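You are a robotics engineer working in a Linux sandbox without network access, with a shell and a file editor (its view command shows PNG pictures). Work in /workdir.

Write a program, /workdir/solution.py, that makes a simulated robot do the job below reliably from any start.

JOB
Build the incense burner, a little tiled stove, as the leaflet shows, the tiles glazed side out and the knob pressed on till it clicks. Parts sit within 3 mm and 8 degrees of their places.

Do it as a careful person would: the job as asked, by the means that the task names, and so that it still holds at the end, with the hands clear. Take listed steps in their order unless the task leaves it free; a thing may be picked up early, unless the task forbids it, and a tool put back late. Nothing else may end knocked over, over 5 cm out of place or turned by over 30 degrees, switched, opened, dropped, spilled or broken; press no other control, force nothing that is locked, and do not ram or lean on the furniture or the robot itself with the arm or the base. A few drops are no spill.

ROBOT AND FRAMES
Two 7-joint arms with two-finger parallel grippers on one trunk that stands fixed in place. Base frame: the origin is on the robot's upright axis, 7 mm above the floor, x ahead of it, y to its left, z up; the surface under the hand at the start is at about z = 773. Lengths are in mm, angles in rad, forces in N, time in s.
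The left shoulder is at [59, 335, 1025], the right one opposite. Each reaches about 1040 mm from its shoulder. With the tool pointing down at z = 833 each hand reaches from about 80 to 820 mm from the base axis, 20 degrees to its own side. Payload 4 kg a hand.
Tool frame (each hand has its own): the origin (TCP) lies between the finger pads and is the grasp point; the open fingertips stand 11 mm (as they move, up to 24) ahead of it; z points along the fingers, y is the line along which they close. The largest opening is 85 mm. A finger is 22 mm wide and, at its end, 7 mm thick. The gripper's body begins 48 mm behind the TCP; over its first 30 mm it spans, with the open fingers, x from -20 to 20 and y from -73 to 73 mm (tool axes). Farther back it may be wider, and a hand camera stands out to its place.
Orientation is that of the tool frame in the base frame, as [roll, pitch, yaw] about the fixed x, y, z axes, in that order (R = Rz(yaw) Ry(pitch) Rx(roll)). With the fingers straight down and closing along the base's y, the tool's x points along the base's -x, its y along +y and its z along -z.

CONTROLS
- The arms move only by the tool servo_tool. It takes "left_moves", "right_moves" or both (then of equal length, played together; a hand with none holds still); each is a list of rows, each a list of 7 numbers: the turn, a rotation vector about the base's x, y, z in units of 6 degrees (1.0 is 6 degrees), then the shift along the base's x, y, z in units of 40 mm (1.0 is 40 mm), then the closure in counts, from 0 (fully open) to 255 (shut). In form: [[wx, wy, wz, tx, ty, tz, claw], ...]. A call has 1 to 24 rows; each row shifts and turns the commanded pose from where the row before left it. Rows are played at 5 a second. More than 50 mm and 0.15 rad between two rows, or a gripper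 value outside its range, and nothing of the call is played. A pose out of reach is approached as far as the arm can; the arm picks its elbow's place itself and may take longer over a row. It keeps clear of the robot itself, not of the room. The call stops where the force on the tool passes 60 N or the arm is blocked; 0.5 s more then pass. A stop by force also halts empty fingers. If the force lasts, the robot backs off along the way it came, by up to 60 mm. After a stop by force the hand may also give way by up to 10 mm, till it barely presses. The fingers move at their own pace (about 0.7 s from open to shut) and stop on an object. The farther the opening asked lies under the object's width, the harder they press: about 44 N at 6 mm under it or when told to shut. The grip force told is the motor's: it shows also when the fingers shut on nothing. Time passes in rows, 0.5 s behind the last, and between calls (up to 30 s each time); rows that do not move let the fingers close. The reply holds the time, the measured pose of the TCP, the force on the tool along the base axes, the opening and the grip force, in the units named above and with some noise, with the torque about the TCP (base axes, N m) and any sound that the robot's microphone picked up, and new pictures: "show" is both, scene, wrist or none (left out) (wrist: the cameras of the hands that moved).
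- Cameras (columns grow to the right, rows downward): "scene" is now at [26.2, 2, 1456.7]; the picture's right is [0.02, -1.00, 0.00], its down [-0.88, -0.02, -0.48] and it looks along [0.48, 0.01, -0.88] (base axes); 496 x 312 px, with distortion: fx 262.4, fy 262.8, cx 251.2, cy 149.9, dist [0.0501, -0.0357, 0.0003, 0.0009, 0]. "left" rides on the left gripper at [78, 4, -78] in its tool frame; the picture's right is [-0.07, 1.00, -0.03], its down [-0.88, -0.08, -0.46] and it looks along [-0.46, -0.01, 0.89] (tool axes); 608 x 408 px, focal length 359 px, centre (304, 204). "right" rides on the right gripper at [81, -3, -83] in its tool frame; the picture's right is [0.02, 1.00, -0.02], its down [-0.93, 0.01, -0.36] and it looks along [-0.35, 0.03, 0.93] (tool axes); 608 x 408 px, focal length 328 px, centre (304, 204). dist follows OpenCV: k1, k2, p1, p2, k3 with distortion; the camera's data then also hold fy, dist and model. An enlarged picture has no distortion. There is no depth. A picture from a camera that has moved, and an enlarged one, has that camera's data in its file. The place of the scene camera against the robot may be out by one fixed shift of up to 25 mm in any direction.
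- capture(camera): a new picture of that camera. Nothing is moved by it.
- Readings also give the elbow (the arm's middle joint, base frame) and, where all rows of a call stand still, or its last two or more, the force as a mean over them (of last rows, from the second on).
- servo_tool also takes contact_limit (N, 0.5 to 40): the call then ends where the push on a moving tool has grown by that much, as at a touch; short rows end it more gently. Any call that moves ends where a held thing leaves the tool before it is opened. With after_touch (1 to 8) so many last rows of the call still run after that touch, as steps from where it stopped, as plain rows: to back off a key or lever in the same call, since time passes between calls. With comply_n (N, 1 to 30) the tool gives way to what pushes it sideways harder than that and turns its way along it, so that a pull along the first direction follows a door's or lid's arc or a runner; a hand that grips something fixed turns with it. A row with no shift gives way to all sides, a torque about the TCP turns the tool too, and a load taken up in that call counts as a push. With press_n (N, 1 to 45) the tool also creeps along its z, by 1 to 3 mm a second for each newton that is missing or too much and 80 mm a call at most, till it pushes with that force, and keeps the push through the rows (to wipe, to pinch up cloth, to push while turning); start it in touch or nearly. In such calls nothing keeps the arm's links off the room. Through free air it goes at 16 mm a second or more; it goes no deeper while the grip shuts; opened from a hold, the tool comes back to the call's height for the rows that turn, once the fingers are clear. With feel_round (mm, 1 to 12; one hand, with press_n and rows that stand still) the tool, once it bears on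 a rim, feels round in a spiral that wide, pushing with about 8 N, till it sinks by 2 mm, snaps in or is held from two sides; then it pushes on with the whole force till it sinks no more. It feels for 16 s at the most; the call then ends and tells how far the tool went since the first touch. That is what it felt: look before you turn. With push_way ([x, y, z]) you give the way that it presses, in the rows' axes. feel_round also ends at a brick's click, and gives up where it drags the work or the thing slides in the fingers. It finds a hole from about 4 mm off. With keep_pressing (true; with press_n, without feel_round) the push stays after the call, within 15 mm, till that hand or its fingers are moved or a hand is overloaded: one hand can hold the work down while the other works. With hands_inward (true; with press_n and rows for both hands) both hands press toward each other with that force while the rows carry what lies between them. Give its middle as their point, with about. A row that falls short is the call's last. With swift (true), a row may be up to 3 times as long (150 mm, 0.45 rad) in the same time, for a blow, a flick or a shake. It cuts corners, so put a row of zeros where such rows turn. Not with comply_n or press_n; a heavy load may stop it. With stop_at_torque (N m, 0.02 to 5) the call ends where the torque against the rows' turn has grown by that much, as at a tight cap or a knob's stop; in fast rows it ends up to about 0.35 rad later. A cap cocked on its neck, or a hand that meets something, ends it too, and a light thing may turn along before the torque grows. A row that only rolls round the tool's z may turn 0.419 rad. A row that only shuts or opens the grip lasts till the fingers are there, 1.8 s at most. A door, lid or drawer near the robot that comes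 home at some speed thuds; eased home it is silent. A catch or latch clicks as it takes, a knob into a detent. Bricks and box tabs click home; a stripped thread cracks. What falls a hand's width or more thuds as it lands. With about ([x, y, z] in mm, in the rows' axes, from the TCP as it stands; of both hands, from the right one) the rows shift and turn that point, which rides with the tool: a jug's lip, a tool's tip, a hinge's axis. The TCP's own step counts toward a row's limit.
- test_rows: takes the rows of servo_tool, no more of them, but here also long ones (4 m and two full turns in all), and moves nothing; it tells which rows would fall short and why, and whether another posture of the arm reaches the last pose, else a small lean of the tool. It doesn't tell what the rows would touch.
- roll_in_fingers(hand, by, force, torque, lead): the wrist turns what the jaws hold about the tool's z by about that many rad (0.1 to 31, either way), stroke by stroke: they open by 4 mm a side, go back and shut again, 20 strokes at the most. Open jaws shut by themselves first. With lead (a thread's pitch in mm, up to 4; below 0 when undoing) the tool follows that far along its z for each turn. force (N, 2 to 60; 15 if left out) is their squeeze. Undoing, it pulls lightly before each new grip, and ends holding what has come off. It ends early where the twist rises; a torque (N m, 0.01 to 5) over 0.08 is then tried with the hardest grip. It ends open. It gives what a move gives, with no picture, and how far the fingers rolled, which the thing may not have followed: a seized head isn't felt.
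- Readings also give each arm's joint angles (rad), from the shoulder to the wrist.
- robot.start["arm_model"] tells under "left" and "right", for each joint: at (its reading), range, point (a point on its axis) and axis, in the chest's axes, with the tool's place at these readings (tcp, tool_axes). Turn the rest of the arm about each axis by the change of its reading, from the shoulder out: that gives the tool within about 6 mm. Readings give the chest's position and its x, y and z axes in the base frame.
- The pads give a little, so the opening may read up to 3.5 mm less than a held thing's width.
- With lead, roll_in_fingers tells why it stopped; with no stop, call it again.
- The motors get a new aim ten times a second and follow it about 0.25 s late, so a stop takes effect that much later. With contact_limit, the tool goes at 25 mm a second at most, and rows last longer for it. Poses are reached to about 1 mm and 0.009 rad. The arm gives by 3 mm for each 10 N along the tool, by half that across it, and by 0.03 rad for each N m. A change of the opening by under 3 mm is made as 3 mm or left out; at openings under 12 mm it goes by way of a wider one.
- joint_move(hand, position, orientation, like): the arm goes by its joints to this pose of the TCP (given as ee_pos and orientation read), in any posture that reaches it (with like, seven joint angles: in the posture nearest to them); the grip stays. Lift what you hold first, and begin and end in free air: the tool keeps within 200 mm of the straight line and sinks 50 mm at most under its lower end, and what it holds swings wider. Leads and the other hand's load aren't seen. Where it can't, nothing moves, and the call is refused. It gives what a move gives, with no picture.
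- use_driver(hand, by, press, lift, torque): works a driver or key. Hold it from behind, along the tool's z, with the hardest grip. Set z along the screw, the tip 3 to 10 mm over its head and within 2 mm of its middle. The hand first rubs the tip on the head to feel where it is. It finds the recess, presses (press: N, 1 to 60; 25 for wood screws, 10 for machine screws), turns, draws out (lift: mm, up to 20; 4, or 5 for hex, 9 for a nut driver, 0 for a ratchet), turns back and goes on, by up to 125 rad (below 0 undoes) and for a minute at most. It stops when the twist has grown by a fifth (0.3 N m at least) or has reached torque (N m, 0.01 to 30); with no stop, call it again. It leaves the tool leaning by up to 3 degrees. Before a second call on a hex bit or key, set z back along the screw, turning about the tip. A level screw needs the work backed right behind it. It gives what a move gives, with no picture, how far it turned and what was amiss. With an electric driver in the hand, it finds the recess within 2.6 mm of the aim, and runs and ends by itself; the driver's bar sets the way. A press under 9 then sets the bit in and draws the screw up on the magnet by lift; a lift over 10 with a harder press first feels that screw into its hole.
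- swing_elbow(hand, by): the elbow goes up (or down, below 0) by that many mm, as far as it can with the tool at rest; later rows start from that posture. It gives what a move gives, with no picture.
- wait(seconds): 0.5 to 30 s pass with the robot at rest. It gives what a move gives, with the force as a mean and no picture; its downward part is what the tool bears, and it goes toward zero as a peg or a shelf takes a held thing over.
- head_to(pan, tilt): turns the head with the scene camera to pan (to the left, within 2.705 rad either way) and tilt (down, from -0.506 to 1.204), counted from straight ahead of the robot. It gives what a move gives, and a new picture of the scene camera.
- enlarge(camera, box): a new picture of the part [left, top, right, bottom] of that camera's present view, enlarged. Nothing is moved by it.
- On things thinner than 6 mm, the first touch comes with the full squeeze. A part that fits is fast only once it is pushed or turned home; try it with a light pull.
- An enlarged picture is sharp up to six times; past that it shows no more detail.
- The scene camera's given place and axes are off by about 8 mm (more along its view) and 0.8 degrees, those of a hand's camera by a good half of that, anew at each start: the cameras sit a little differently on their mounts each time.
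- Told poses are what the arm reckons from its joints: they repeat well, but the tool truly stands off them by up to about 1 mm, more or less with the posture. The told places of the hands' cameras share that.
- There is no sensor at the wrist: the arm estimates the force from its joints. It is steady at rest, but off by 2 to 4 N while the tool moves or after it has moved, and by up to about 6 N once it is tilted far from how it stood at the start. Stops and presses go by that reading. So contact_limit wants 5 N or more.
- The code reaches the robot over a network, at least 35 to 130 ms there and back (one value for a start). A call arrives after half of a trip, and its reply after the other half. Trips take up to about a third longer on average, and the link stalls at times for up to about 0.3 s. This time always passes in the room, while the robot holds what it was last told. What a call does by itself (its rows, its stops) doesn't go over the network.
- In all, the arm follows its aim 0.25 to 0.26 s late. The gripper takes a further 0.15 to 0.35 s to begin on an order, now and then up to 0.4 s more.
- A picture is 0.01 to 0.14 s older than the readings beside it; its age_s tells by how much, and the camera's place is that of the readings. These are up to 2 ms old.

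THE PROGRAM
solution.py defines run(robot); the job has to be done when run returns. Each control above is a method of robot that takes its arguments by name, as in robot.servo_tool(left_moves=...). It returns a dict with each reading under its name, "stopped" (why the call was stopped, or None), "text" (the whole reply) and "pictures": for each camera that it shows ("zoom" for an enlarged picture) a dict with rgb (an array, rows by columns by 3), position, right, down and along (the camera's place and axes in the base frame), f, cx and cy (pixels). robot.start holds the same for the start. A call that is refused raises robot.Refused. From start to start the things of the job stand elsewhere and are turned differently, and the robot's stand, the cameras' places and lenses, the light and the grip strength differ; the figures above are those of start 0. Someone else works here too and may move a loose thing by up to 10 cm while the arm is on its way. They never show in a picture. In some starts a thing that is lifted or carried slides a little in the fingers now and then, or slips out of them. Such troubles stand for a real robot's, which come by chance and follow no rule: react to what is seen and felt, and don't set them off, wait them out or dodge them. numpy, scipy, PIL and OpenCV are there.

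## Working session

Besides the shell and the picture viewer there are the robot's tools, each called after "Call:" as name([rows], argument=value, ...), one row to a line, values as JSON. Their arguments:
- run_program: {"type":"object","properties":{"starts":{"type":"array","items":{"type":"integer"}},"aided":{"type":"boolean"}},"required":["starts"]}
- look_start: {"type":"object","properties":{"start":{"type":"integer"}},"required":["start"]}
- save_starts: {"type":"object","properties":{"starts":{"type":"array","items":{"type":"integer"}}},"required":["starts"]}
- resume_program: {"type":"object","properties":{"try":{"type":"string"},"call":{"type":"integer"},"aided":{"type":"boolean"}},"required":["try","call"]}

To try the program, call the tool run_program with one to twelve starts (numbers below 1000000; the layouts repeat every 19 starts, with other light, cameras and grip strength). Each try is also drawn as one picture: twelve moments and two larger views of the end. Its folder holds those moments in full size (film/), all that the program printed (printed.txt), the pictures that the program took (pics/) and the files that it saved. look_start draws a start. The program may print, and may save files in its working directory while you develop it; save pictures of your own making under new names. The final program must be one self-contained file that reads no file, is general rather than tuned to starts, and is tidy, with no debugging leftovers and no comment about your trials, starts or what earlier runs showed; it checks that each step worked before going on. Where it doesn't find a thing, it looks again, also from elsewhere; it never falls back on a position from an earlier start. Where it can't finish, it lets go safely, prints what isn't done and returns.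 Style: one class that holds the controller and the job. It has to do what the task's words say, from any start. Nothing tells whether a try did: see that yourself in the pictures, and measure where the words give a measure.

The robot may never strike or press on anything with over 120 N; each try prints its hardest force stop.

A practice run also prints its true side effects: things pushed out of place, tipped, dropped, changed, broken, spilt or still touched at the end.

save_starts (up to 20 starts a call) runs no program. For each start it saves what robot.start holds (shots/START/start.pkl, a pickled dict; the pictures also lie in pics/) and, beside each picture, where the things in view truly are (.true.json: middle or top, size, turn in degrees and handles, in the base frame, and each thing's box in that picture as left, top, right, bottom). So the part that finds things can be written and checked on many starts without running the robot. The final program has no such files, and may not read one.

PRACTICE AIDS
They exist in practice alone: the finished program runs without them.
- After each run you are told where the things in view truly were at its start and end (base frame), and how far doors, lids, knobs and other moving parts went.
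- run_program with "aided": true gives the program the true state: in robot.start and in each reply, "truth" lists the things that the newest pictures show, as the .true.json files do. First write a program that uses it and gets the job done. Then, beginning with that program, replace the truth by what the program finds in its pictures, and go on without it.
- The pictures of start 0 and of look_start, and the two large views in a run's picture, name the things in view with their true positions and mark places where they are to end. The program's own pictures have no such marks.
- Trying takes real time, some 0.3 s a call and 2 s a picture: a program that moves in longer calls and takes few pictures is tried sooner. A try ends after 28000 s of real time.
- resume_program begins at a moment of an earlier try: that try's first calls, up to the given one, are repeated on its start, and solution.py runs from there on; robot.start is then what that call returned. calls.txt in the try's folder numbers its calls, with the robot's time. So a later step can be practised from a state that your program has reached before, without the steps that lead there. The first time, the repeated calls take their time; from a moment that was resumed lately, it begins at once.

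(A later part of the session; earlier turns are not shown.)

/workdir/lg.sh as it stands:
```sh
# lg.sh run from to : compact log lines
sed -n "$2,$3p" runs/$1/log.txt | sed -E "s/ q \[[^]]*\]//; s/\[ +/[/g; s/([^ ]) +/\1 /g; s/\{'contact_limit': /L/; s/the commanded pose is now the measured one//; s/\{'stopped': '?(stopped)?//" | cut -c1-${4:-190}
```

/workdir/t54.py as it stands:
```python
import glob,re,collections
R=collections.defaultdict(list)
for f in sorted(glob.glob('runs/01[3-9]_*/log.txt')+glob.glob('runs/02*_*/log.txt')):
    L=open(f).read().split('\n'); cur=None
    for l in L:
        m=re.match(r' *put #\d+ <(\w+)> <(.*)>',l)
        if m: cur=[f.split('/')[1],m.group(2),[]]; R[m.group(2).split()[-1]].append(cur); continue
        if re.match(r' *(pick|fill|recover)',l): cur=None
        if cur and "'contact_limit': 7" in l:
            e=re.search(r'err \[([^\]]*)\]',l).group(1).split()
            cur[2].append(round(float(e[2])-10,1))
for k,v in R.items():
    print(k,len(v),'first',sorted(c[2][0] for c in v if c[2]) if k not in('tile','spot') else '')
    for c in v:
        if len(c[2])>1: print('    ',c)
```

```bash
cd /workdir && python t54.py | cut -c1-600 | grep -v "tile'\|door'\|spot'" ; python t60.py 026_start80 026_start83 026_start96 026_start98 026_start99 026_start103 | cut -c1-330
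```

```text
bench 124 first [-6.3, -5.7, -5.4, -5.3, -5.3, -5.3, -5.1, -5.1, -5.0, -4.4, -4.4, -4.3, -3.1, -2.6, -2.5, -2.1, -1.2, -0.8, -0.8, -0.8, -0.8, -0.7, -0.7, -0.7, -0.6, -0.6, -0.6, -0.5, -0.5, -0.5, -0.5, -0.5, -0.5, -0.5, -0.4, -0.4, -0.4, -0.4, -0.3, -0.3, -0.3, -0.3, -0.3, -0.2, -0.2, -0.2, -0.2, -0.2, -0.2, -0.2, -0.2, -0.1, -0.1, -0.1, -0.1, -0.1, -0.1, -0.1, -0.0, -0.0, -0.0, 0.0, 0.0, 0.0, 0.1, 0.1, 0.1, 0.1, 0.1, 0.2, 0.2, 0.2, 0.2, 0.2, 0.3, 0.3, 0.4, 0.4, 0.4, 0.4, 0.5, 0.5, 0.7, 0.7, 0.8, 0.8, 1.1, 1.2, 1.4, 1.8, 1.9, 2.2, 3.1, 3.1, 3.5, 3.6, 3.7, 3.7, 3.8, 3.9, 4.0, 4.7, 6.1, 6.5, 7.
     ['013_start0', 'right bench bench', [-0.6, -5.0]]
     ['013_start1', 'left bench bench', [-2.5, -2.6, -1.7, -2.6, -1.4, -6.6]]
     ['013_start3', 'right bench bench', [0.7, 0.8, -3.5, 1.1, 1.0, 1.7, -3.3, 1.1]]
     ['013_start4', 'right bench bench', [-0.2, -4.7]]
     ['013_start5', 'left bench bench', [-2.1, -5.4]]
     ['013_start5', 'right bench bench', [-3.1, 1.6, -2.4, 2.7, 0.8, -2.7, 1.2, 1.3]]
     ['013_start5', 'right bench bench', [-2.6, -3.0, -3.3, 1.3, -3.0, 0.7, 2.1, -2.4]]
     ['015_start21', 'left bench bench', [6.1, 0.5]]
     ['015_start25', 'right bench bench', [8.5, 5.5, 4.7, 2.6, 5.0, 6.9, 5.5, 5.2, 2.4]]
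     ['015_start26', 'right bench bench', [7.9, -0.1]]
     ['015_start27', 'left bench bench', [3.1, 4.6, 4.9, 4.4, 9.2, -0.8]]
     ['017_start64', 'left bench bench', [3.7, 4.5, 5.4, 5.4, -0.4]]
     ['018_start40', 'right bench bench', [3.5, 0.9]]
     ['018_start44', 'left bench bench', [3.6, 1.3]]
     ['018_start57', 'left bench bench', [3.8, 4.9, 0.6]]
     ['019_start63', 'right bench bench', [2.2, 10.4, 4.8, -0.2]]
     ['019_start84', 'left bench bench', [3.1, 0.6]]
     ['020_start83', 'left bench bench', [4.7, 0.6]]
     ['021_start78', 'left bench bench', [3.9, 7.1, 3.9, 0.8]]
     ['021_start79', 'right bench bench', [4.0, 5.7, 0.2]]
     ['021_start80', 'left bench bench', [6.5, 4.3, 4.8, 4.8, 4.5, 4.6, 4.5, 5.6, 4.5]]
     ['021_start81', 'left bench bench', [1.8, 9.5, 5.0, 0.1]]
     ['026_start99', 'right bench bench', [3.7, -0.4]]
door 53 first [-7.0, -6.8, -6.8, -6.7, -5.4, -5.3, -4.9, -4.8, -1.1, -1.0, -0.8, -0.8, -0.8, -0.7, -0.7, -0.7, -0.7, -0.7, -0.6, -0.6, -0.6, -0.6, -0.6, -0.6, -0.5, -0.4, -0.3, -0.3, -0.3, -0.3, -0.3, -0.3, -0.2, -0.2, -0.2, -0.2, -0.2, -0.2, -0.2, -0.2, -0.1, -0.0, 0.1, 0.1, 0.3, 1.7, 83.4, 84.9]
tile 562 first 
spot 150 first 
cornice 53 first [-6.8, -6.1, -5.8, -5.6, -5.6, -5.5, -5.3, -0.5, -0.4, -0.4, -0.3, -0.3, -0.2, -0.2, -0.2, -0.2, -0.2, -0.1, -0.1, -0.1, -0.0, -0.0, 0.0, 0.1, 0.2, 0.2, 0.3, 0.3, 0.3, 0.5, 0.5, 0.5, 0.5, 0.6, 0.6, 0.7, 0.7, 0.8, 0.8, 0.8, 0.9, 1.0, 1.0, 6.1, 6.6]
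     ['013_start0', 'cornice cornice', [0.8, 1.1, -0.4, -4.0]]
     ['022_start80', 'cornice cornice', [6.6, 6.8, 6.1, 5.8, 6.0, 6.8, 5.8, 5.7, 6.6]]
     ['026_start96', 'cornice cornice', [6.1, 7.6, 5.0]]
dish 50 first [-7.0, -6.7, -6.3, -5.5, -5.4, -5.1, -4.4, -4.1, -1.0, -0.8, -0.8, -0.7, -0.5, -0.4, -0.4, -0.1, -0.1, -0.1, -0.1, -0.0, 0.0, -0.0, -0.0, 0.0, 0.0, 0.0, 0.1, 0.2, 0.2, 0.4, 0.4, 0.5, 0.5, 0.5, 0.7, 0.7, 0.8, 1.0, 1.0, 1.0, 1.3, 1.3, 1.3, 1.9, 2.1]
     ['017_start64', 'dish dish', [1.3, 0.1]]
     ['026_start103', 'dish dish', [2.1, 0.4]]
     ['026_start83', 'dish dish', [1.9, 4.1]]
cone 51 first [-5.3, -5.2, -5.2, -5.2, -5.0, -4.9, -4.8, -4.7, -1.9, -1.3, -0.8, -0.6, -0.6, -0.5, -0.4, -0.4, -0.3, -0.2, -0.2, -0.2, -0.1, -0.1, -0.1, 0.0, 0.0, -0.0, 0.1, 0.1, 0.2, 0.3, 0.3, 0.3, 0.4, 0.4, 0.4, 0.5, 0.5, 0.7, 0.8, 1.7, 1.9, 2.9, 12.0]
     ['015_start21', 'cone cone', [-1.9, -0.3]]
     ['017_start41', 'cone cone', [2.9, -0.1]]
     ['020_start60', 'cone cone', [12.0, 5.4, 5.9, 6.2, 5.9, 5.6, 5.5, 5.7, 5.6]]
     ['020_start83', 'cone cone', [1.9, 9.5, 4.5, 5.7, 6.0, 5.9, 6.2, 7.4, 4.0]]
     ['021_start82', 'cone cone', [1.7, -0.2]]
dome 47 first [-6.2, -6.1, -5.6, -5.5, -5.1, -5.1, -4.5, -3.5, -1.1, -1.1, -0.8, -0.8, -0.7, -0.7, -0.7, -0.6, -0.6, -0.6, -0.5, -0.4, -0.4, -0.3, -0.3, -0.3, -0.3, -0.3, -0.3, -0.2, -0.1, -0.1, -0.1, 0.1, 0.1, 0.1, 0.2, 0.2, 0.2, 0.2, 0.4, 0.4, 0.9]
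knob 38 first [-4.5, -3.4, -3.2, -3.0, -2.5, -1.9, 0.4, 0.8, 0.9, 1.1, 1.1, 1.3, 1.4, 1.4, 1.5, 1.6, 1.6, 1.6, 1.7, 1.7, 1.7, 1.9, 1.9, 1.9, 1.9, 2.0, 2.0, 2.0, 2.1, 2.1, 2.3, 2.3, 2.4, 2.6, 2.8, 2.9, 3.0, 4.1]
== 026_start80

 put <left> <cornice fram[0.  0.2] 
 centre corn[0.1 0.3] fram[0.2 0. ] corn*[-0.   0.7] 
 put <left> <dish corn[-0.4  0.5] dish*[-0.   0.6] 
 centre dish[0.5 1. ] corn[-0.4  0.4] fram[-0.1  0. ] dish[-0.7  0.7] corn[-0.9  0.7] fram[-0.2  0.1] dish*[-0.6  1.7] 
 put <left> <cone dish[-0.4  1.3] cone*[-1.3  1.9] 
 centre cone[0.3 1.6] dish[-0.5  1.5] fram[1.1 0. ] cone[0.3 0.4] dish[-0.6  0.8] fram[ 0.8 -0.3] cone*[0.5 0.7] dome*[-2.  -0.8] 
 put <left> <dome corn[-0.4  0.9] dome*[-0.6 -0.3] 
 centre dome[-0.7  1.9] corn[-0.8  0.9] fram[0.1 0.2] dome[-0.4  0.9] corn[-0.9  1.2] fram[0.1 0.5] dome*[-0.3  0.6] 
 put <right> <free 
 put <left> <knob dome[-0.2  0.7] knob*[0.9 0.3] 
 centre dome[-1.4  0.3] corn[-0.4  1. ] fram[-0.2  0.6] dome[-0.5  0.6] corn[-0.5  1. ] fram[0.1 0. ] knob*[0.7 0.5] 
 inspect fram[-0.3  1. ]
FINAL 0.975  cor[-0.2  0.6 89.7] ben[-83.1  -0.2   9.8] ben[83.1 -0.5  9.1] kno[  0.2   0.6 154.6] dom[  0.1   0.6 105.4]
== 026_start83

 put <left> <cornice fram[0. 0.] 
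 centre corn[0.3 0.5] fram[0.1 0.1] corn*[0.3 0.4] 
 put <right> <dish corn[0.3 1. ] dish*[0.3 0.1] corn[0.  1.1] dish*[-0.6 -0.1] 
 centre dish[0.4 7.3] corn[0.1 1.1] fram[0.2 0.4] dish*[-0.1 -1.9] dish*[-0.4 -2.9] 
 put <left> <dish corn[-0.3  0.6] dish*[-0.  1.] 
 centre dish[-0.4  0.2] corn[0.  0.5] fram[0.2 0.1] dish*[0.1 1.5] 
 put <left> <cone dish[0.2 1.1] cone*[0.9 1.6] 
 centre cone[-0.   1.7] dish[0.3 1.2] fram[0.1 0.1] cone[0.2 0.3] dish[0.3 1.5] fram[-0.1  0. ] cone*[-0.1  0.1] 
 put <right> <dome corn[-0.1  0.4] dome*[0.7 1.2] 
 centre dome[-0.9  0.9] corn[-0.1  0.2] fram[0.2 0.2] dome[0.2 0.1] corn[-0.2  0.2] fram[0.1 0.2] dome*[0.4 0.3] 
 put <right> <free 
 put <left> <knob dome[ 0.4 -0.1] knob*[ 0.8 -0.8] 
 centre dome[-1.1 -0. ] corn[0.1 0.4] fram[-0.1 -0.2] dome[0.  0.8] corn[0.2 0.9] fram[-0.1  0.3] knob*[0.5 0.3] 
 inspect fram[0.3 0.5]
FINAL 0.969  cor[-0.5  0.6 89.4] dom[ -1.   -0.  104.7] ben[-81.9   0.    9.9] ben[82.2  0.3  9.8] kno[ -1.2  -0.  153.4]
== 026_start96

 put <left> <cornice fram[0.4 0.2] 
 centre corn[1.9 0.4] fram[-3.  -0.9] corn[-1.4 -0.2] fram[1.1 0.5] corn[0.8 1.2] fram[0.9 0.7] corn*[1.4 1. ] 
 put <right> <dish corn[3.  1.9] dish*[0.3 0.3] 
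 centre dish[2.7 2.1] corn[2.9 2. ] fram[1.9 1.1] dish*[3.6 2.4] 
 put <right> <cone dish[4.  1.4] cone*[3.  1.7] 
 centre cone[4.1 1. ] dish[3.6 2. ] fram[1.6 1.3] cone[2.4 1.6] dish[3.  2.1] fram[1.5 1.2] cone*[2.4 2.7] 
 put <right> <dome corn[3.3 1.2] dome*[1.8 2. ] 
 centre dome[2.9 1.7] corn[3.7 1.1] fram[1.2 1. ] dome*[2.6 1.4] 
 put <left> <free 
 put <left> <knob dome[1.7 1.7] knob*[1.9 0.7] 
 centre dome[1.8 1. ] corn[1.6 1.9] fram[0.9 0.8] knob*[1.  1.3] 
 inspect fram[1.3 0.7]
FINAL 1.010  cor[ 1.8  1.1 93.1] dom[  0.8   0.4 109.2] ben[85.2  0.5  9.9] ben[-85.6  -0.2   9.2] kno[  0.8   0.5 160.3]
== 026_start98

 put <left> <cornice fram[0. 0.] 
 centre corn[-0.3 -0.3] fram[ 0.4 -0.1] corn*[-0.3 -0.1] dish*[-0.3 -0. ] 
 put <right> <dish corn[-0.2  0. ] dish*[0.2 1.2] 
 centre dish[0.1 1.2] corn[-0.5 -0.5] fram[ 0.3 -0.9] dish[ 0.6 -0. ] corn[ 0.6 -0.6] fram[ 0.6 -0.8] dish*[-0.2 -1.4] 
 put <left> <cone dish[-0.5 -1.1] cone*[ 0.3 -2.1] 
 centre cone[-1.2 -1.1] dish[-1.1 -1. ] fram[-0.8 -0.4] cone*[-2.4 -1. ] 
 put <right> <dome corn[-1.  -1.3] dome*[-0.4 -0.1] 
 centre dome[-1.1 -1.5] corn[-0.5 -1.5] fram[ 0.5 -0.7] dome[-0.2 -1.1] corn[-0.5 -0.2] fram[ 0.4 -0.5] dome*[-0.2 -1.2] 
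 put <right> <free 
 put <left> <knob dome[-0.7  0.2] knob*[ 0.4 -1.3] 
 centre dome[-2.   0.2] corn[-1.9  0.7] fram[0.1 0. ] dome[-1.1  0.3] corn[-0.7  0.5] fram[-0.1 -0.2] knob*[-0.5  0.7] 
 inspect fram[-0.1 -0.1]
FINAL 1.001  cor[-1.5  0.6 90.4] dom[ -1.6   1.3 108. ] ben[84.6  0.6  9.5] ben[-85.6  -0.5   9.3] kno[ -1.7   1.6 158.6]
== 026_start99

 put <left> <cornice fram[0. 0.] 
 centre corn[0.2 0.3] fram[-0.5 -0.3] corn[-2.  -0.4] fram[-0.2 -0.3] corn[-0.8 -0.2] fram[-0.4 -0.4] corn*[-0.1 -0.8] 
 put <left> <dish corn[ 0.3 -1. ] dish*[-0.6 -0.4] 
 centre dish[ 0.1 -0.3] corn[ 0.7 -0.1] fram[-0.3 -0.3] dish*[0.5 0.9] 
 put <right> <cone dish[-0.1  0.7] cone*[0.9 0.1] 
 centre cone[-0.5  1.6] dish[-0.3  0.9] fram[-0.9 -0.3] cone[-0.1 -0.1] dish[-0.3 -0.5] fram[-0.8 -0.4] cone*[-0.4  0.1] 
 put <left> <dome corn[0.6 0. ] dome*[ 0.9 -0.3] 
 centre dome[1.  1.1] corn[0.9 0.1] fram[-0.2  0. ] dome[ 0.1 -0.2] corn[0.8 0. ] fram[-0.3 -0.1] dome*[0.4 0. ] 
 put <right> <free 
 put <left> <knob dome[ 0.  -0.5] knob*[ 1.  -0.5] dome[ 0.1 -0.3] knob*[ 0.2 -0.2] 
 centre dome[0.3 1.1] corn[1.1 0.1] fram[-0.1  0. ] dome[0.4 0. ] corn[ 0.8 -0. ] fram[-0.3 -0.2] knob*[ 0.  -0.8] 
 inspect fram[-1.   0.2] fram*[-0.8  0.2]
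FINAL 0.975  cor[ 1.3  0.2 90. ] dom[  1.1  -0.2 105.6] ben[82.7  0.2  8.4] ben[-82.3   0.4  10.3] kno[  1.3  -0.4 155. ]
== 026_start103

 put <left> <cornice fram[0. 0.] 
 centre corn[0.8 0.7] fram[ 0.3 -0.2] corn[ 0.3 -0.2] fram[ 0.2 -0.2] corn*[-0.  -0.1] 
 put <left> <dish corn[-0.5 -0.5] dish*[-0.6 -1.3] corn[ 0.3 -0.7] dish*[-1.8 -0.2] 
 centre dish[-0.4 -0.3] corn[ 1.5 -0.8] fram[-0.2  0.1] dish[ 0.8 -0. ] corn[ 2.6 -1.1] fram[ 0.9 -0.2] dish[ 0.9 -0.2] corn[ 3.  -1.2] fram[ 1.3 -0.3] dish*[ 4.9 -2.2] dish*[ 7.  -3.9] 
 put <right> <dish corn[ 4.6 -2.8] dish*[ 1.9 -0.5] corn[ 4.4 -2.7] dish*[ 4.5 -2.1] 
 centre dish[ 3.8 -2.6] corn[ 4.4 -2.4] fram[ 2.8 -2. ] dish*[ 3.7 -2.7] cone*[ 3.7 -2.7] 
 put <right> <cone dish[ 5.6 -2.7] cone*[ 2.7 -2.5] 
 centre cone[ 5.8 -2.6] dish[ 5.5 -2.9] fram[ 1.8 -2.2] cone[ 3.4 -2.3] dish[ 4.7 -2.5] fram[ 1.9 -2.1] cone*[ 3.2 -1.9] 
 put <right> <dome corn[ 5.6 -3. ] dome*[ 5.1 -1.7] 
 centre dome[ 5.8 -3. ] corn[ 5.4 -3. ] fram[ 3.3 -0.4] dome*[ 5.5 -3. ] 
 put <left> <free 
 put <right> <free 
 put <left> <knob dome[ 3.7 -2.2] knob*[ 5.4 -3.3] 
 centre dome[ 3.4 -2.3] corn[ 3.2 -2.4] fram[-1.7 -1.3] dome[ 0.6 -1.8] corn[ 2.6 -1.6] fram[ 3.  -1.4] dome[ 2.7 -1.7] corn[ 2.3 -1.6] fram[ 2.7 -1.5] knob*[ 2.  -1.8] 
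 inspect fram[ 2.8 -2.2]
FINAL 0.962  cor[ 6.1 -1.3 88.1] dom[  0.4  -1.  104.1] ben[82.4 -0.5  9.4] ben[-81.7  -0.7   8.2] kno[  0.4  -1.6 152.6]
```

```bash
cd /workdir && cat src/c_fit.py | head -150; grep -n "LEVEL\|HELD\|RESTING" src/*.py | head
```

```text
# ---------------------------------------------------------------- fitting models to pictures

# How freely a fit may shift (mm) and turn (rad) a part: at will, or only across a level top.
LOOSE, LEVEL = (3, 3, 2, 0.08, 0.08, 0.15), (3, 3, 0.03, 0.004, 0.004, 0.15)
# The same for a part that has been measured before, and, in the tool's axes, for one between the pads.
RESTING, HELD = (2, 2, 0.2, 0.004, 0.004, 0.08), (1.0, 0.5, 0.2, 0.01, 0.004, 0.01)


def pixels(view, points):
    """Picture coordinates of points that are given in the camera's frame."""
    return points[..., :2] / np.maximum(points[..., 2:], 1.0) * view.focal + view.centre


def sample(image, where, border=cv2.BORDER_REPLICATE):
    """The image's values at any array of picture coordinates."""
    flat = where.reshape(-1, 2).astype(np.float32)
    padded = np.zeros((len(flat) // 1024 + 1, 1024, 2), np.float32)
    padded.reshape(-1, 2)[:len(flat)] = flat
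    values = cv2.remap(image, padded, None, cv2.INTER_LINEAR, borderMode=border)
    return values.reshape((-1,) + image.shape[2:])[:len(flat)].reshape(where.shape[:-1] + image.shape[2:])


def in_picture(view, where, margin=3):
    height, width = view.rgb.shape[:2]
    return ((where > margin) & (where < (width - 1 - margin, height - 1 - margin))).all(-1)


def unobstructed(view, shape, to_camera, points, screens):
    """Which of a shape's points show; screens are other (shape, pose in the camera's frame, margin)."""
    seen = apply(to_camera, points)
    free = in_picture(view, pixels(view, seen)) & (seen[:, 2] > 20)
    free[free] = ~hidden_by(shape, inverse(to_camera)[:3, 3], points[free])
    for screen, place, margin in screens:
        back = inverse(place)
        free[free] = ~hidden_by(screen, back[:3, 3], apply(back, seen[free]), margin)
    return free


def visible_edges(view, shape, to_camera, screens, flatness=0.6):
    """Indices of the edge points that show as creases or outline."""
    to_eye = inverse(to_camera)[:3, 3] - shape.edge
    one, two = (to_eye * shape.one).sum(1) > 0, (to_eye * shape.two).sum(1) > 0
    index = np.flatnonzero((one ^ two) | (one & two & (shape.flatness < flatness)))
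    return index[unobstructed(view, shape, to_camera, shape.edge[index], screens)]


def edge_pixels(view, shape, to_camera, index):
    """Where the edge points fall in the picture, and the directions across the edges there."""
    where = pixels(view, apply(to_camera, shape.edge[index]))
    along = unit(pixels(view, apply(to_camera, shape.edge[index] + 0.1 * shape.along[index])) - where)
    return where, along[:, ::-1] * (1, -1)


def edge_strength(view, where, across):
    """How clearly the picture shows an edge across the given direction, from 0 to 1."""
    slope = norm(sample(view.tone, where + across) - sample(view.tone, where - across), axis=-1)
    sideways = across[..., ::-1] * (1, -1)
    other = norm(sample(view.tone, where + sideways) - sample(view.tone, where - sideways), axis=-1)
    return np.maximum(slope - other, 0) / (slope + 0.12)


def nearest_edges(view, where, across, reach):
    """Offsets to the likeliest picture edges within reach pixels, and their weights."""
    steps = np.arange(-np.ceil(reach) - 2, np.ceil(reach) + 3)
    line = where[:, None] + steps[:, None] * across[:, None]
    sideways = 1.5 * across[:, None, ::-1] * (1, -1)
    profile = sum(sample(view.tone, line + k * sideways) for k in (-1, 0, 1)) / 3
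    slope = norm(profile[:, 2:] - profile[:, :-2], axis=2)
    before, here, after = slope[:, :-2], slope[:, 1:-1], slope[:, 2:]
    clarity = here ** 2 / (here ** 2 + 0.05 ** 2) * ((here >= before) & (here > after) & (here > 0.015))
    best = np.arange(len(where)), (clarity * here ** 0.25 * np.exp(-(steps[2:-2] / reach) ** 2)).argmax(1)
    bend = np.minimum(before[best] - 2 * here[best] + after[best], -1e-6)
    offset = steps[2:-2][best[1]] + np.clip((before[best] - after[best]) / (2 * bend), -0.5, 0.5)
    return offset, clarity[best]


def fit_edges(sights, spread, reaches, start=None):
    """Finds the parameters that lay the models' edges on the pictures' edges.

    A sight is (view, shape, function from the parameters to the shape's pose in the camera's
    frame, screens). Spread is each parameter's prior deviation from zero, and reaches are the
    search widths in mm, round by round. Returns the parameters, their deviations and the share
    of each sight's edges that was found.
    """
    spread = np.asarray(spread, float)
    values = np.zeros(len(spread)) if start is None else np.array(start, float)
    found = np.zeros((len(sights), 2))
    indices = [None] * len(sights)
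    for number, reach in enumerate(reaches):
        slopes, offsets, weights, widths = [np.zeros((0, len(spread)))], [[]], [[]], [[]]
        for k, (view, shape, place, screens) in enumerate(sights):
            to_camera = place(values)
            if number % 2 == 0:
                indices[k] = visible_edges(view, shape, to_camera, screens)
            index = indices[k]
            found[k] = 0, len(index)
            if len(index) < 4:
                continue
            where, across = edge_pixels(view, shape, to_camera, index)
            per_mm = view.focal / np.median(apply(to_camera, shape.edge[index])[:, 2])
            width = np.clip(reach * per_mm, 1.6, 60)
            offset, weight = nearest_edges(view, where, across, width)
            found[k, 0] = (np.minimum(2 * weight, 1) * (abs(offset) < max(1.0, 0.45 * per_mm))).sum()
            moved = [pixels(view, apply(place(values + step), shape.edge[index])) for step in np.diag(spread * 1e-3)]
            slopes.append(((np.array(moved) - where) * across).sum(2).T * 1e3)
            offsets.append(offset)
            weights.append(0.1 * weight / (1 + (0.25 * per_mm) ** 2))
            widths.append(np.full(len(index), width))
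        slope, offset, weight, width = (np.concatenate(a) for a in (slopes, offsets, weights, widths))
        step = np.zeros(len(spread))
        for _ in range(4):
            trust = weight / (1 + ((offset - slope @ step) / (0.5 * width)) ** 2) ** 2
            normal = slope.T * trust @ slope + np.eye(len(spread))
            step = np.linalg.solve(normal, slope.T @ (trust * offset) - values / spread)
        values = values + step * spread
    return Record(values=values, deviation=np.sqrt(np.diag(inverse(normal))) * spread,
                  shares=found[:, 0] / np.maximum(found[:, 1], 1), count=found[:, 1].sum(),
                  share=found[:, 0].sum() / max(found[:, 1].sum(), 1))


def best_fit(fits):
    return max(fits, key=lambda fit: fit.quality)
src/c_fit.py:6:LOOSE, LEVEL = (3, 3, 2, 0.08, 0.08, 0.15), (3, 3, 0.03, 0.004, 0.004, 0.15)
src/c_fit.py:8:RESTING, HELD = (2, 2, 0.2, 0.004, 0.004, 0.08), (1.0, 0.5, 0.2, 0.01, 0.004, 0.01)
src/g_see.py:52:        fits = (self.measure(thing.kind, pose(step * side) @ place, views, [thing], LEVEL)
src/g_see.py:105:                place = self.measure(kind, place, views, spread=LEVEL, reaches=(2, 2, 1.5, 1)).pose
src/g_see.py:113:                flat = self.measure(kind, self.levelled(kind, fit.pose, 10), views, spread=LEVEL)
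src/g_see.py:301:                fit = self.measure("frame", start, views, [self.frame], LEVEL, (6, 5, 4, 3, 2, 2, 1, 1))
src/i_job.py:21:        fits = [self.measure(part.kind, pose(k * across) @ part.pose, [view], [part], RESTING) for k in (0, -2, 2)]
src/i_job.py:24:        fit = self.measure(part.kind, place, [view], [part], RESTING, (1, 0.7, 0.7, 0.5))
src/i_job.py:89:        fits = [self.measure(part.kind, pivot @ turn(swing) @ hanging, [view], [part], HELD, (1.5, 1, 0.7, 0.5),
```

```bash
cd /workdir && n=$(grep -n "put #.* <dish" runs/026_start103/log.txt | head -1 | cut -d: -f1); sh lg.sh 026_start103 $((n-12)) $((n+62)) 170 | grep -v '= measure <fit dish.*v\[' 
```

```text
  = measure <fit cornice q0.77 s0.82 c0.95 n287 v[-0.09 -0.39 0. 0. 0. 0. ] [349.63 121.84 882.73] z[0. -0. 1.] y4.4> 0.0s
fill #395 <dish dish>
 pick #395 <plan left <dish [258.96 -184.13 794.51] z[-0.46 -0.02 0.89] y-0.5> to dish cost 2.9 w33.7 gap46 [5.11 0. 31.24] z[-0.28 0. -0.96] y180.0>
   . l #396 12 [237.44 -185.19 882.06] err [-0.04 -0.71 -0.86] F [-2.1, -0.8, 2.5] gap 46.8 0.1 t 655.4 
   view 69 pick
   . l #399 7 [249.49 -184.89 823.25] err [-0.39 -0.61 -0.25] F [-1.0, -0.3, 1.4] gap 46.8 0.2 t 659.7 L8} 
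   . l #400 1 [249.49 -184.89 823.25] err [-0.19 -0.41 -0.45] F [-1.1, -0.1, 1.7] gap 33.5 94.8 t 661.5 
   . l #401 5 [249.49 -184.89 883.25] err [0.11 -0.11 0.05] F [-0.7, -0.7, 0.9] gap 33.5 94.9 t 663.0 
 put #401 <left> <dish dish>
   . l #402 24 [345.52 123.87 959.04] err [0.58 -1.07 0.16] F [-1.5, -0.5, -0.2] gap 33.5 94.9 t 668.6 
   view 70 put
  = measure_level <fit cornice q0.86 s0.98 c0.88 n182 v[-0.4 -0.43 0. 0. 0. 0. ] [349.25 121.36 882.73] z[0. -0. 1.] y4.5> 0.1s
  sight_load #404 <left> <>
  = sight_load 0.44 0.1s
   . l #405 3 [345.49 123.45 941.03] err [-0.19 0.25 0.07] F [0.1, -0.8, 0.7] gap 33.5 94.9 t 671.3 L8} 
   . l #406 12 [345.49 123.45 919.17] err [0.11 -0.35 12.13] F [-0.9, 1.2, 2.3] gap 33.5 94.8 t 673.6 L7} "stopped in row 9 (left hand): the force on the tool changed by 
  correct_height #406 <left> -2.06
   . l #407 3 [345.49 123.45 951.1 ] err [-0.59 -0.15 0.6 ] F [0.1, 0.2, 0.7] gap 33.5 95.2 t 674.8 
   . l #408 1 [346.38 123.04 951.1 ] err [-0.38 -0.14 0.4 ] F [-0.3, 0.0, -0.4] gap 33.5 94.8 t 675.6 
   view 71 put
  = measure_level <fit cornice q0.84 s0.97 c0.87 n174 v[0.75 -0.12 0. 0. 0. -0. ] [350. 121.24 882.73] z[0. -0. 1.] y4.4> 0.1s
  sight_load #410 <left> <>
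  = sight_load 0.31 0.1s
   . l #411 2 [347.43 122.95 943.1 ] err [-0.03 0.45 0. ] F [-0.5, 0.4, 1.0] gap 33.5 94.1 t 677.9 L8} 
   . l #412 12 [347.43 122.95 921.3 ] err [-0.13 -0.05 10.4 ] F [-0.5, -0.6, 1.6] gap 33.5 94.5 t 680.1 L7} "stopped in row 8 (left hand): the force on the tool changed b
  centre #412 <left> <dish [350.02 121.23 898.31] z[0. -0. 1.] y154.4>
    . l #413 1 [347.43 122.95 931.7 ] err [-0.03 -0.05 0. ] F [-0.6, -0.7, 1.1] gap 33.5 94.7 t 680.9 
    view 72 centre
   = measure_level <fit dish q0.71 s0.87 c0.98 n69 v[-2.72 0.36 0. 0. 0. 0.01] [349.3 121.59 898.31] z[0. -0. 1.] y155.2> 0.1s
   = measure_level <fit cornice q0.90 s1.00 c0.91 n193 v[1.18 -0.05 0. 0. 0. -0. ] [351.18 121.2 882.73] z[0. -0. 1.] y4.2> 0.1s
   = measure_level <fit frame q0.79 s0.99 c0.74 n141 v[-0.18 0.05 -0. 0. 0. 0. ] [350.1 113.54 794.67] z[0. -0. 1.] y4.2> 0.2s
    . l #419 1 [348.44 122.9 932. ] err [-0.84 -0.1 -0.3 ] F [-2.6, 0.7, 2.3] gap 33.5 94.6 t 683.6 L8} 
    . l #420 1 [348.44 122.9 932. ] err [-0.74 0.8 0.2 ] F [-2.7, 0.7, 1.3] gap 33.5 94.3 t 684.4 L8} 
    . l #421 1 [348.44 122.9 932. ] err [0.06 0.3 -0.2 ] F [-3.7, 2.1, 1.7] gap 33.5 94.6 t 685.2 L8} 
    view 73 centre
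   = measure_level <fit dish q0.75 s0.92 c0.97 n70 v[0.06 -1.91 0. 0. -0. 0.01] [350.45 121.98 898.32] z[0. -0. 1.] y155.7> 0.1s
   = measure_level <fit cornice q0.89 s0.99 c0.91 n194 v[0.33 -0.22 0. 0. 0. -0. ] [352.33 121.04 882.73] z[0. -0. 1.] y4.2> 0.1s
   = measure_level <fit frame q0.77 s0.99 c0.68 n141 v[0.91 -0.12 -0. 0. -0. 0. ] [351.2 113.37 794.67] z[0. -0. 1.] y4.2> 0.2s
    . l #427 1 [349.5 122.54 932. ] err [-0.5 0.06 0. ] F [-2.8, 1.3, 1.1] gap 33.5 94.7 t 687.8 L8} 
    view 74 centre
   = measure_level <fit dish q0.74 s0.92 c0.97 n63 v[-2.42 0.3 0. 0. 0. -0.01] [350.54 121.78 898.32] z[0. -0. 1.] y155.4> 0.1s
   = measure_level <fit cornice q0.89 s0.99 c0.92 n193 v[0.76 -0.28 0. 0. 0. -0. ] [352.76 120.97 882.73] z[0. -0. 1.] y4.1> 0.1s
   = measure_level <fit frame q0.75 s0.97 c0.68 n144 v[1.33 -0.22 -0. 0. -0. -0. ] [351.63 113.27 794.67] z[0. -0. 1.] y4.1> 0.2s
    . l #433 1 [350.35 122.16 932.3 ] err [-0.15 -0.16 -0.1 ] F [-2.5, 1.8, 0.5] gap 33.5 94.8 t 690.5 L8} 
   . l #434 1 [350.35 122.16 932.2 ] err [0.05 -0.16 0. ] F [-3.0, 1.5, 0.9] gap 33.5 95.1 t 691.2 
   . l #435 1 [350.35 122.16 932.2 ] err [0.95 -0.46 0. ] F [0.0, 0.4, 1.1] gap 46.1 0.1 t 692.6 
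   . l #436 5 [350.35 122.16 992.2 ] err [1.25 0.14 1. ] F [0.3, -0.7, -0.5] gap 46.1 0.7 t 694.2 
   view 75 put
 pick #438 <plan right <dish [354.73 120.07 898.3 ] z[0. -0. 1.] y155.8> to dish cost 1.3 w33.7 gap46 [0. 0. 31.96] z[0. 0. -1.] y180.0>
   . l #439 13 [386.5 533.9 1054.7] err [1.2 -0.4 -0.2] F [-0.4, -0.4, 0.9] gap 46.1 0.1 t 699.6 
   . r #440 18 [354.74 120.06 990.26] err [-0.44 -0.76 0.24] F [0.0, 0.3, 0.6] gap 46.1 0.1 t 704.8 
   view 76 pick
   . r #443 8 [356.26 118.96 930.26] err [0.24 -0.16 0.14] F [-0.7, 0.7, -0.3] gap 46.1 0.1 t 709.1 L8} 
   . r #444 1 [356.26 118.96 930.26] err [0.24 -0.16 0.64] F [-0.8, 0.6, 0.2] gap 33.1 94.6 t 711.2 
   . r #445 5 [356.26 118.96 990.26] err [0.04 -0.36 0.64] F [-0.2, 0.8, -0.3] gap 33.1 94.8 t 713.0 
 put #445 <right> <dish dish>
   . r #447 27 [350.52 121.14 960.71] err [1.18 0.06 1.29] F [-1.4, 1.3, -0.8] gap 33.1 95.0 t 719.6 
   view 77 put
  = measure_level <fit cornice q0.78 s0.92 c0.82 n168 v[2.41 -1.77 -0. -0. 0. -0.01] [354.42 119.46 882.73] z[0. 0. 1.] y4.0> 0.1s
  sight_load #449 <right> <>
```

```bash
cd /workdir && n=$(grep -n "put #.* <cornice" runs/026_start96/log.txt | head -1 | cut -d: -f1); sh lg.sh 026_start96 $((n-8)) $((n+100)) 170 | grep -v '= measure <' | head -50; for s in 80 83 98 99 103; do n=$(grep -n "put #.* <cornice" runs/026_start$s/log.txt | head -1 | cut -d: -f1); sh lg.sh 026_start$s $((n-14)) $((n+5)) 200 | grep 'plan\|measure_level' | sed 's/.*to cornice//'; done
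```

```text
   view 63 pick
   . l #363 8 [595.44 411.88 832.51] err [0.46 0.12 -0.31] F [-2.2, 0.7, -0.2] gap 55.5 0.0 t 598.7 L8} 
   . l #364 1 [595.44 411.88 832.51] err [0.36 0.22 -0.21] F [-2.7, 0.8, -0.2] gap 42.5 65.5 t 600.6 
   . l #365 5 [595.44 411.88 892.51] err [0.16 -0.38 -0.21] F [-2.3, 1.2, -2.5] gap 42.5 65.4 t 602.3 
 put #365 <left> <cornice cornice>
   . l #366 12 [484.35 109.38 954.6 ] err [0.45 -0.78 0.3 ] F [-1.1, 0.9, -3.8] gap 42.5 64.9 t 605.4 
   view 64 put
  = measure_level <fit frame q0.36 s0.71 c0.23 n168 v[0.95 -0.15 -0. -0. -0. 0.04] [530.39 71.59 793.21] z[-0. 0. 1.] y-27.1> 0.2s
  sight_load #368 <left> <>
  = sight_load 0.27 0.3s
   . l #369 8 [534.65 79.75 936.6 ] err [-0.45 -0.15 0.5 ] F [-2.3, 1.2, -2.9] gap 42.5 65.5 t 610.0 L8} 
   . l #370 1 [534.65 79.75 936.6 ] err [0.55 -0.05 -0.3 ] F [-1.3, 1.9, -3.4] gap 42.5 65.6 t 610.8 L8} 
   . l #371 1 [534.65 79.75 936.6 ] err [0.55 0.05 -0. ] F [-1.5, 1.9, -3.3] gap 42.5 64.9 t 611.5 L8} 
   . l #372 12 [534.65 79.75 914.83] err [0.25 1.15 16.07] F [-0.5, 1.1, -3.2] gap 42.5 65.0 t 613.6 L7} "stopped in row 7 (left hand): the force on the tool changed by a
  correct_height #372 <left> 0.10
   . l #373 3 [534.65 79.75 944.5 ] err [-0.15 0.25 -0.3 ] F [-0.9, 1.5, -3.8] gap 42.5 65.1 t 614.8 
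   . l #374 6 [481.26 107.29 944.5 ] err [0.34 0.71 -0.3 ] F [-1.5, -0.3, -3.5] gap 42.5 64.9 t 616.6 
   view 65 put
  = measure_level <fit frame q0.31 s0.64 c0.20 n162 v[1.45 0.21 0. -0. -0. 0.05] [529.83 71.8 793.21] z[-0. 0. 1.] y-24.3> 0.2s
  sight_load #376 <left> <>
  = sight_load 0.21 0.3s
   . l #377 7 [533.47 80.28 936.5 ] err [-0.47 -0.28 -0.6 ] F [0.0, 2.1, -4.0] gap 42.5 64.7 t 621.2 L8} 
   . l #378 1 [533.47 80.28 936.5 ] err [0.43 -0.28 0.3 ] F [-1.1, 1.1, -4.3] gap 42.5 64.6 t 622.1 L8} 
   . l #379 1 [533.47 80.28 936.5 ] err [0.53 -0.28 0.3 ] F [-0.9, 0.7, -4.8] gap 42.5 65.4 t 622.9 L8} 
   . l #380 13 [533.47 80.28 914.42] err [0.23 -0.08 17.58] F [-1.0, 1.0, -3.9] gap 42.5 64.7 t 624.9 L7} "stopped in row 7 (left hand): the force on the tool changed by 
  correct_height #380 <left> 0.00
   . l #381 3 [533.47 80.28 944.5 ] err [0.23 0.32 -0.2 ] F [-1.9, 1.7, -4.7] gap 42.5 65.3 t 626.0 
   . l #382 6 [478.86 105.14 944.5 ] err [0.54 0.76 0.4 ] F [-1.6, 1.6, -4.0] gap 42.5 65.3 t 627.8 
   view 66 put
  = measure_level <fit frame q0.34 s0.61 c0.29 n175 v[-1.08 -0.2 -0. -0. -0. -0.06] [530.76 71.6 793.21] z[-0. 0. 1.] y-27.5> 0.1s
  sight_load #384 <left> <>
  = sight_load 0.04 0.2s
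   . l #385 8 [535.59 79.46 936.5 ] err [-0.69 -0.06 -0.1 ] F [-2.6, -0.6, -4.4] gap 42.5 65.3 t 632.5 L8} 
   . l #386 1 [535.59 79.46 936.5 ] err [0.21 0.14 0.1 ] F [-2.4, -0.9, -4.1] gap 42.5 64.8 t 633.3 L8} 
   . l #387 12 [535.59 79.46 914.62] err [0.91 -0.86 14.98] F [0.0, -0.2, -3.2] gap 42.5 64.6 t 635.2 L7} "stopped in row 7 (left hand): the force on the tool changed by 
  centre #387 <left> <cornice [534.83 79.49 885.65] z[-0. 0. 1.] y152.5>
    . l #388 1 [535.59 79.46 929.6 ] err [0.01 0.14 1.3 ] F [-2.6, 1.3, -0.1] gap 42.5 65.7 t 636.1 
    view 67 centre
   = measure_level <fit cornice q0.45 s0.51 c0.84 n221 v[-0.54 -0.45 0. -0. -0. -0. ] [536.29 79.04 885.65] z[-0. 0. 1.] y152.3> 0.2s
   = measure_level <fit frame q0.47 s0.79 c0.33 n157 v[-1.3 0.37 -0. -0. -0. -0.03] [531.47 71.97 793.21] z[-0. 0. 1.] y-29.4> 0.2s
   = measure_level <fit frame q0.42 s0.93 c0.30 n41 v[-2.57 0.62 0. 0. 0. -0.01] [527.19 72.22 793.21] z[-0. 0. 1.] y-27.9> 0.2s
    . l #394 1 [533.12 80.43 931.1 ] err [0.38 0.57 0. ] F [-1.3, 0.4, -1.9] gap 42.5 65.5 t 638.8 L8} 
    . l #395 1 [533.12 80.43 931.1 ] err [-0.02 0.07 0.2 ] F [-0.7, 1.5, -0.9] gap 42.5 65.4 t 639.6 L8} 
    view 68 centre
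   = measure_level <fit cornice q0.49 s0.56 c0.84 n221 v[-0.67 -0. 0. -0. 0. -0. ] [533.12 79.94 885.65] z[-0. 0. 1.] y152.1> 0.2s
   = measure_level <fit frame q0.51 s0.84 c0.33 n261 v[0.47 0.15 -0. -0. -0. -0.03] [531.25 71.74 793.21] z[-0. 0. 1.] y-29.4> 0.2s
   = measure_level <fit frame q0.51 s0.84 c0.33 n261 v[0.47 0.15 -0. -0. -0. -0.03] [531.25 71.74 793.21] z[-0. 0. 1.] y-29.4> 0.2s
    . l #401 1 [535.69 80.25 931.3 ] err [-0.49 -0.65 -0.2 ] F [-0.8, 0.9, -1.8] gap 42.5 65.6 t 642.3 L8} 
    . l #402 1 [535.69 80.25 931.3 ] err [0.51 -0.55 0.1 ] F [-1.6, 0.0, -2.4] gap 42.5 64.9 t 643.1 L8} 
    . l #403 1 [535.69 80.25 931.3 ] err [0.51 0.35 0.4 ] F [-2.0, -0.1, -1.9] gap 42.5 65.2 t 643.9 L8} 
 cost 0.0 w41.9 gap54 [0. 0. 39.03] z[0. 0. -1.] y-72.0>
  = measure_level <fit frame q0.43 s0.79 c0.23 n525 v[0.6 -0.32 -0. -0. -0. -0. ] [512.25 143.97 791.71] z[-0. 0. 1.] y-88.0> 0.2s
 cost 0.0 w41.7 gap54 [0. 0. 38.97] z[0. 0. -1.] y180.0>
  = measure_level <fit frame q0.37 s0.80 c0.17 n248 v[1.88 0.31 -0. 0. -0. -0. ] [531.99 141.01 784.27] z[-0. -0. 1.] y-100.8> 0.2s
 cost 0.0 w43.0 gap55 [0. 0. 39.3] z[0. 0. -1.] y-72.0>
  = measure_level <fit frame q0.24 s0.82 c0.05 n495 v[0.58 1.38 0. -0. -0. -0. ] [399.82 82.38 789.47] z[-0. 0. 1.] y174.5> 0.2s
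 cost 0.0 w41.9 gap54 [0. 0. 39.03] z[0. 0. -1.] y180.0>
  = measure_level <fit frame q0.28 s0.65 c0.15 n186 v[0.23 -0.26 0. -0. 0. -0. ] [508.42 145.68 791.86] z[0. 0. 1.] y-87.0> 0.2s
 cost 0.0 w41.4 gap53 [0. 0. 38.9] z[0. 0. -1.] y-108.0>
  = measure_level <fit frame q0.49 s0.86 c0.26 n678 v[-1.81 0.26 0. 0. 0. 0. ] [350.29 113.49 794.67] z[0. -0. 1.] y4.2> 0.2s
```

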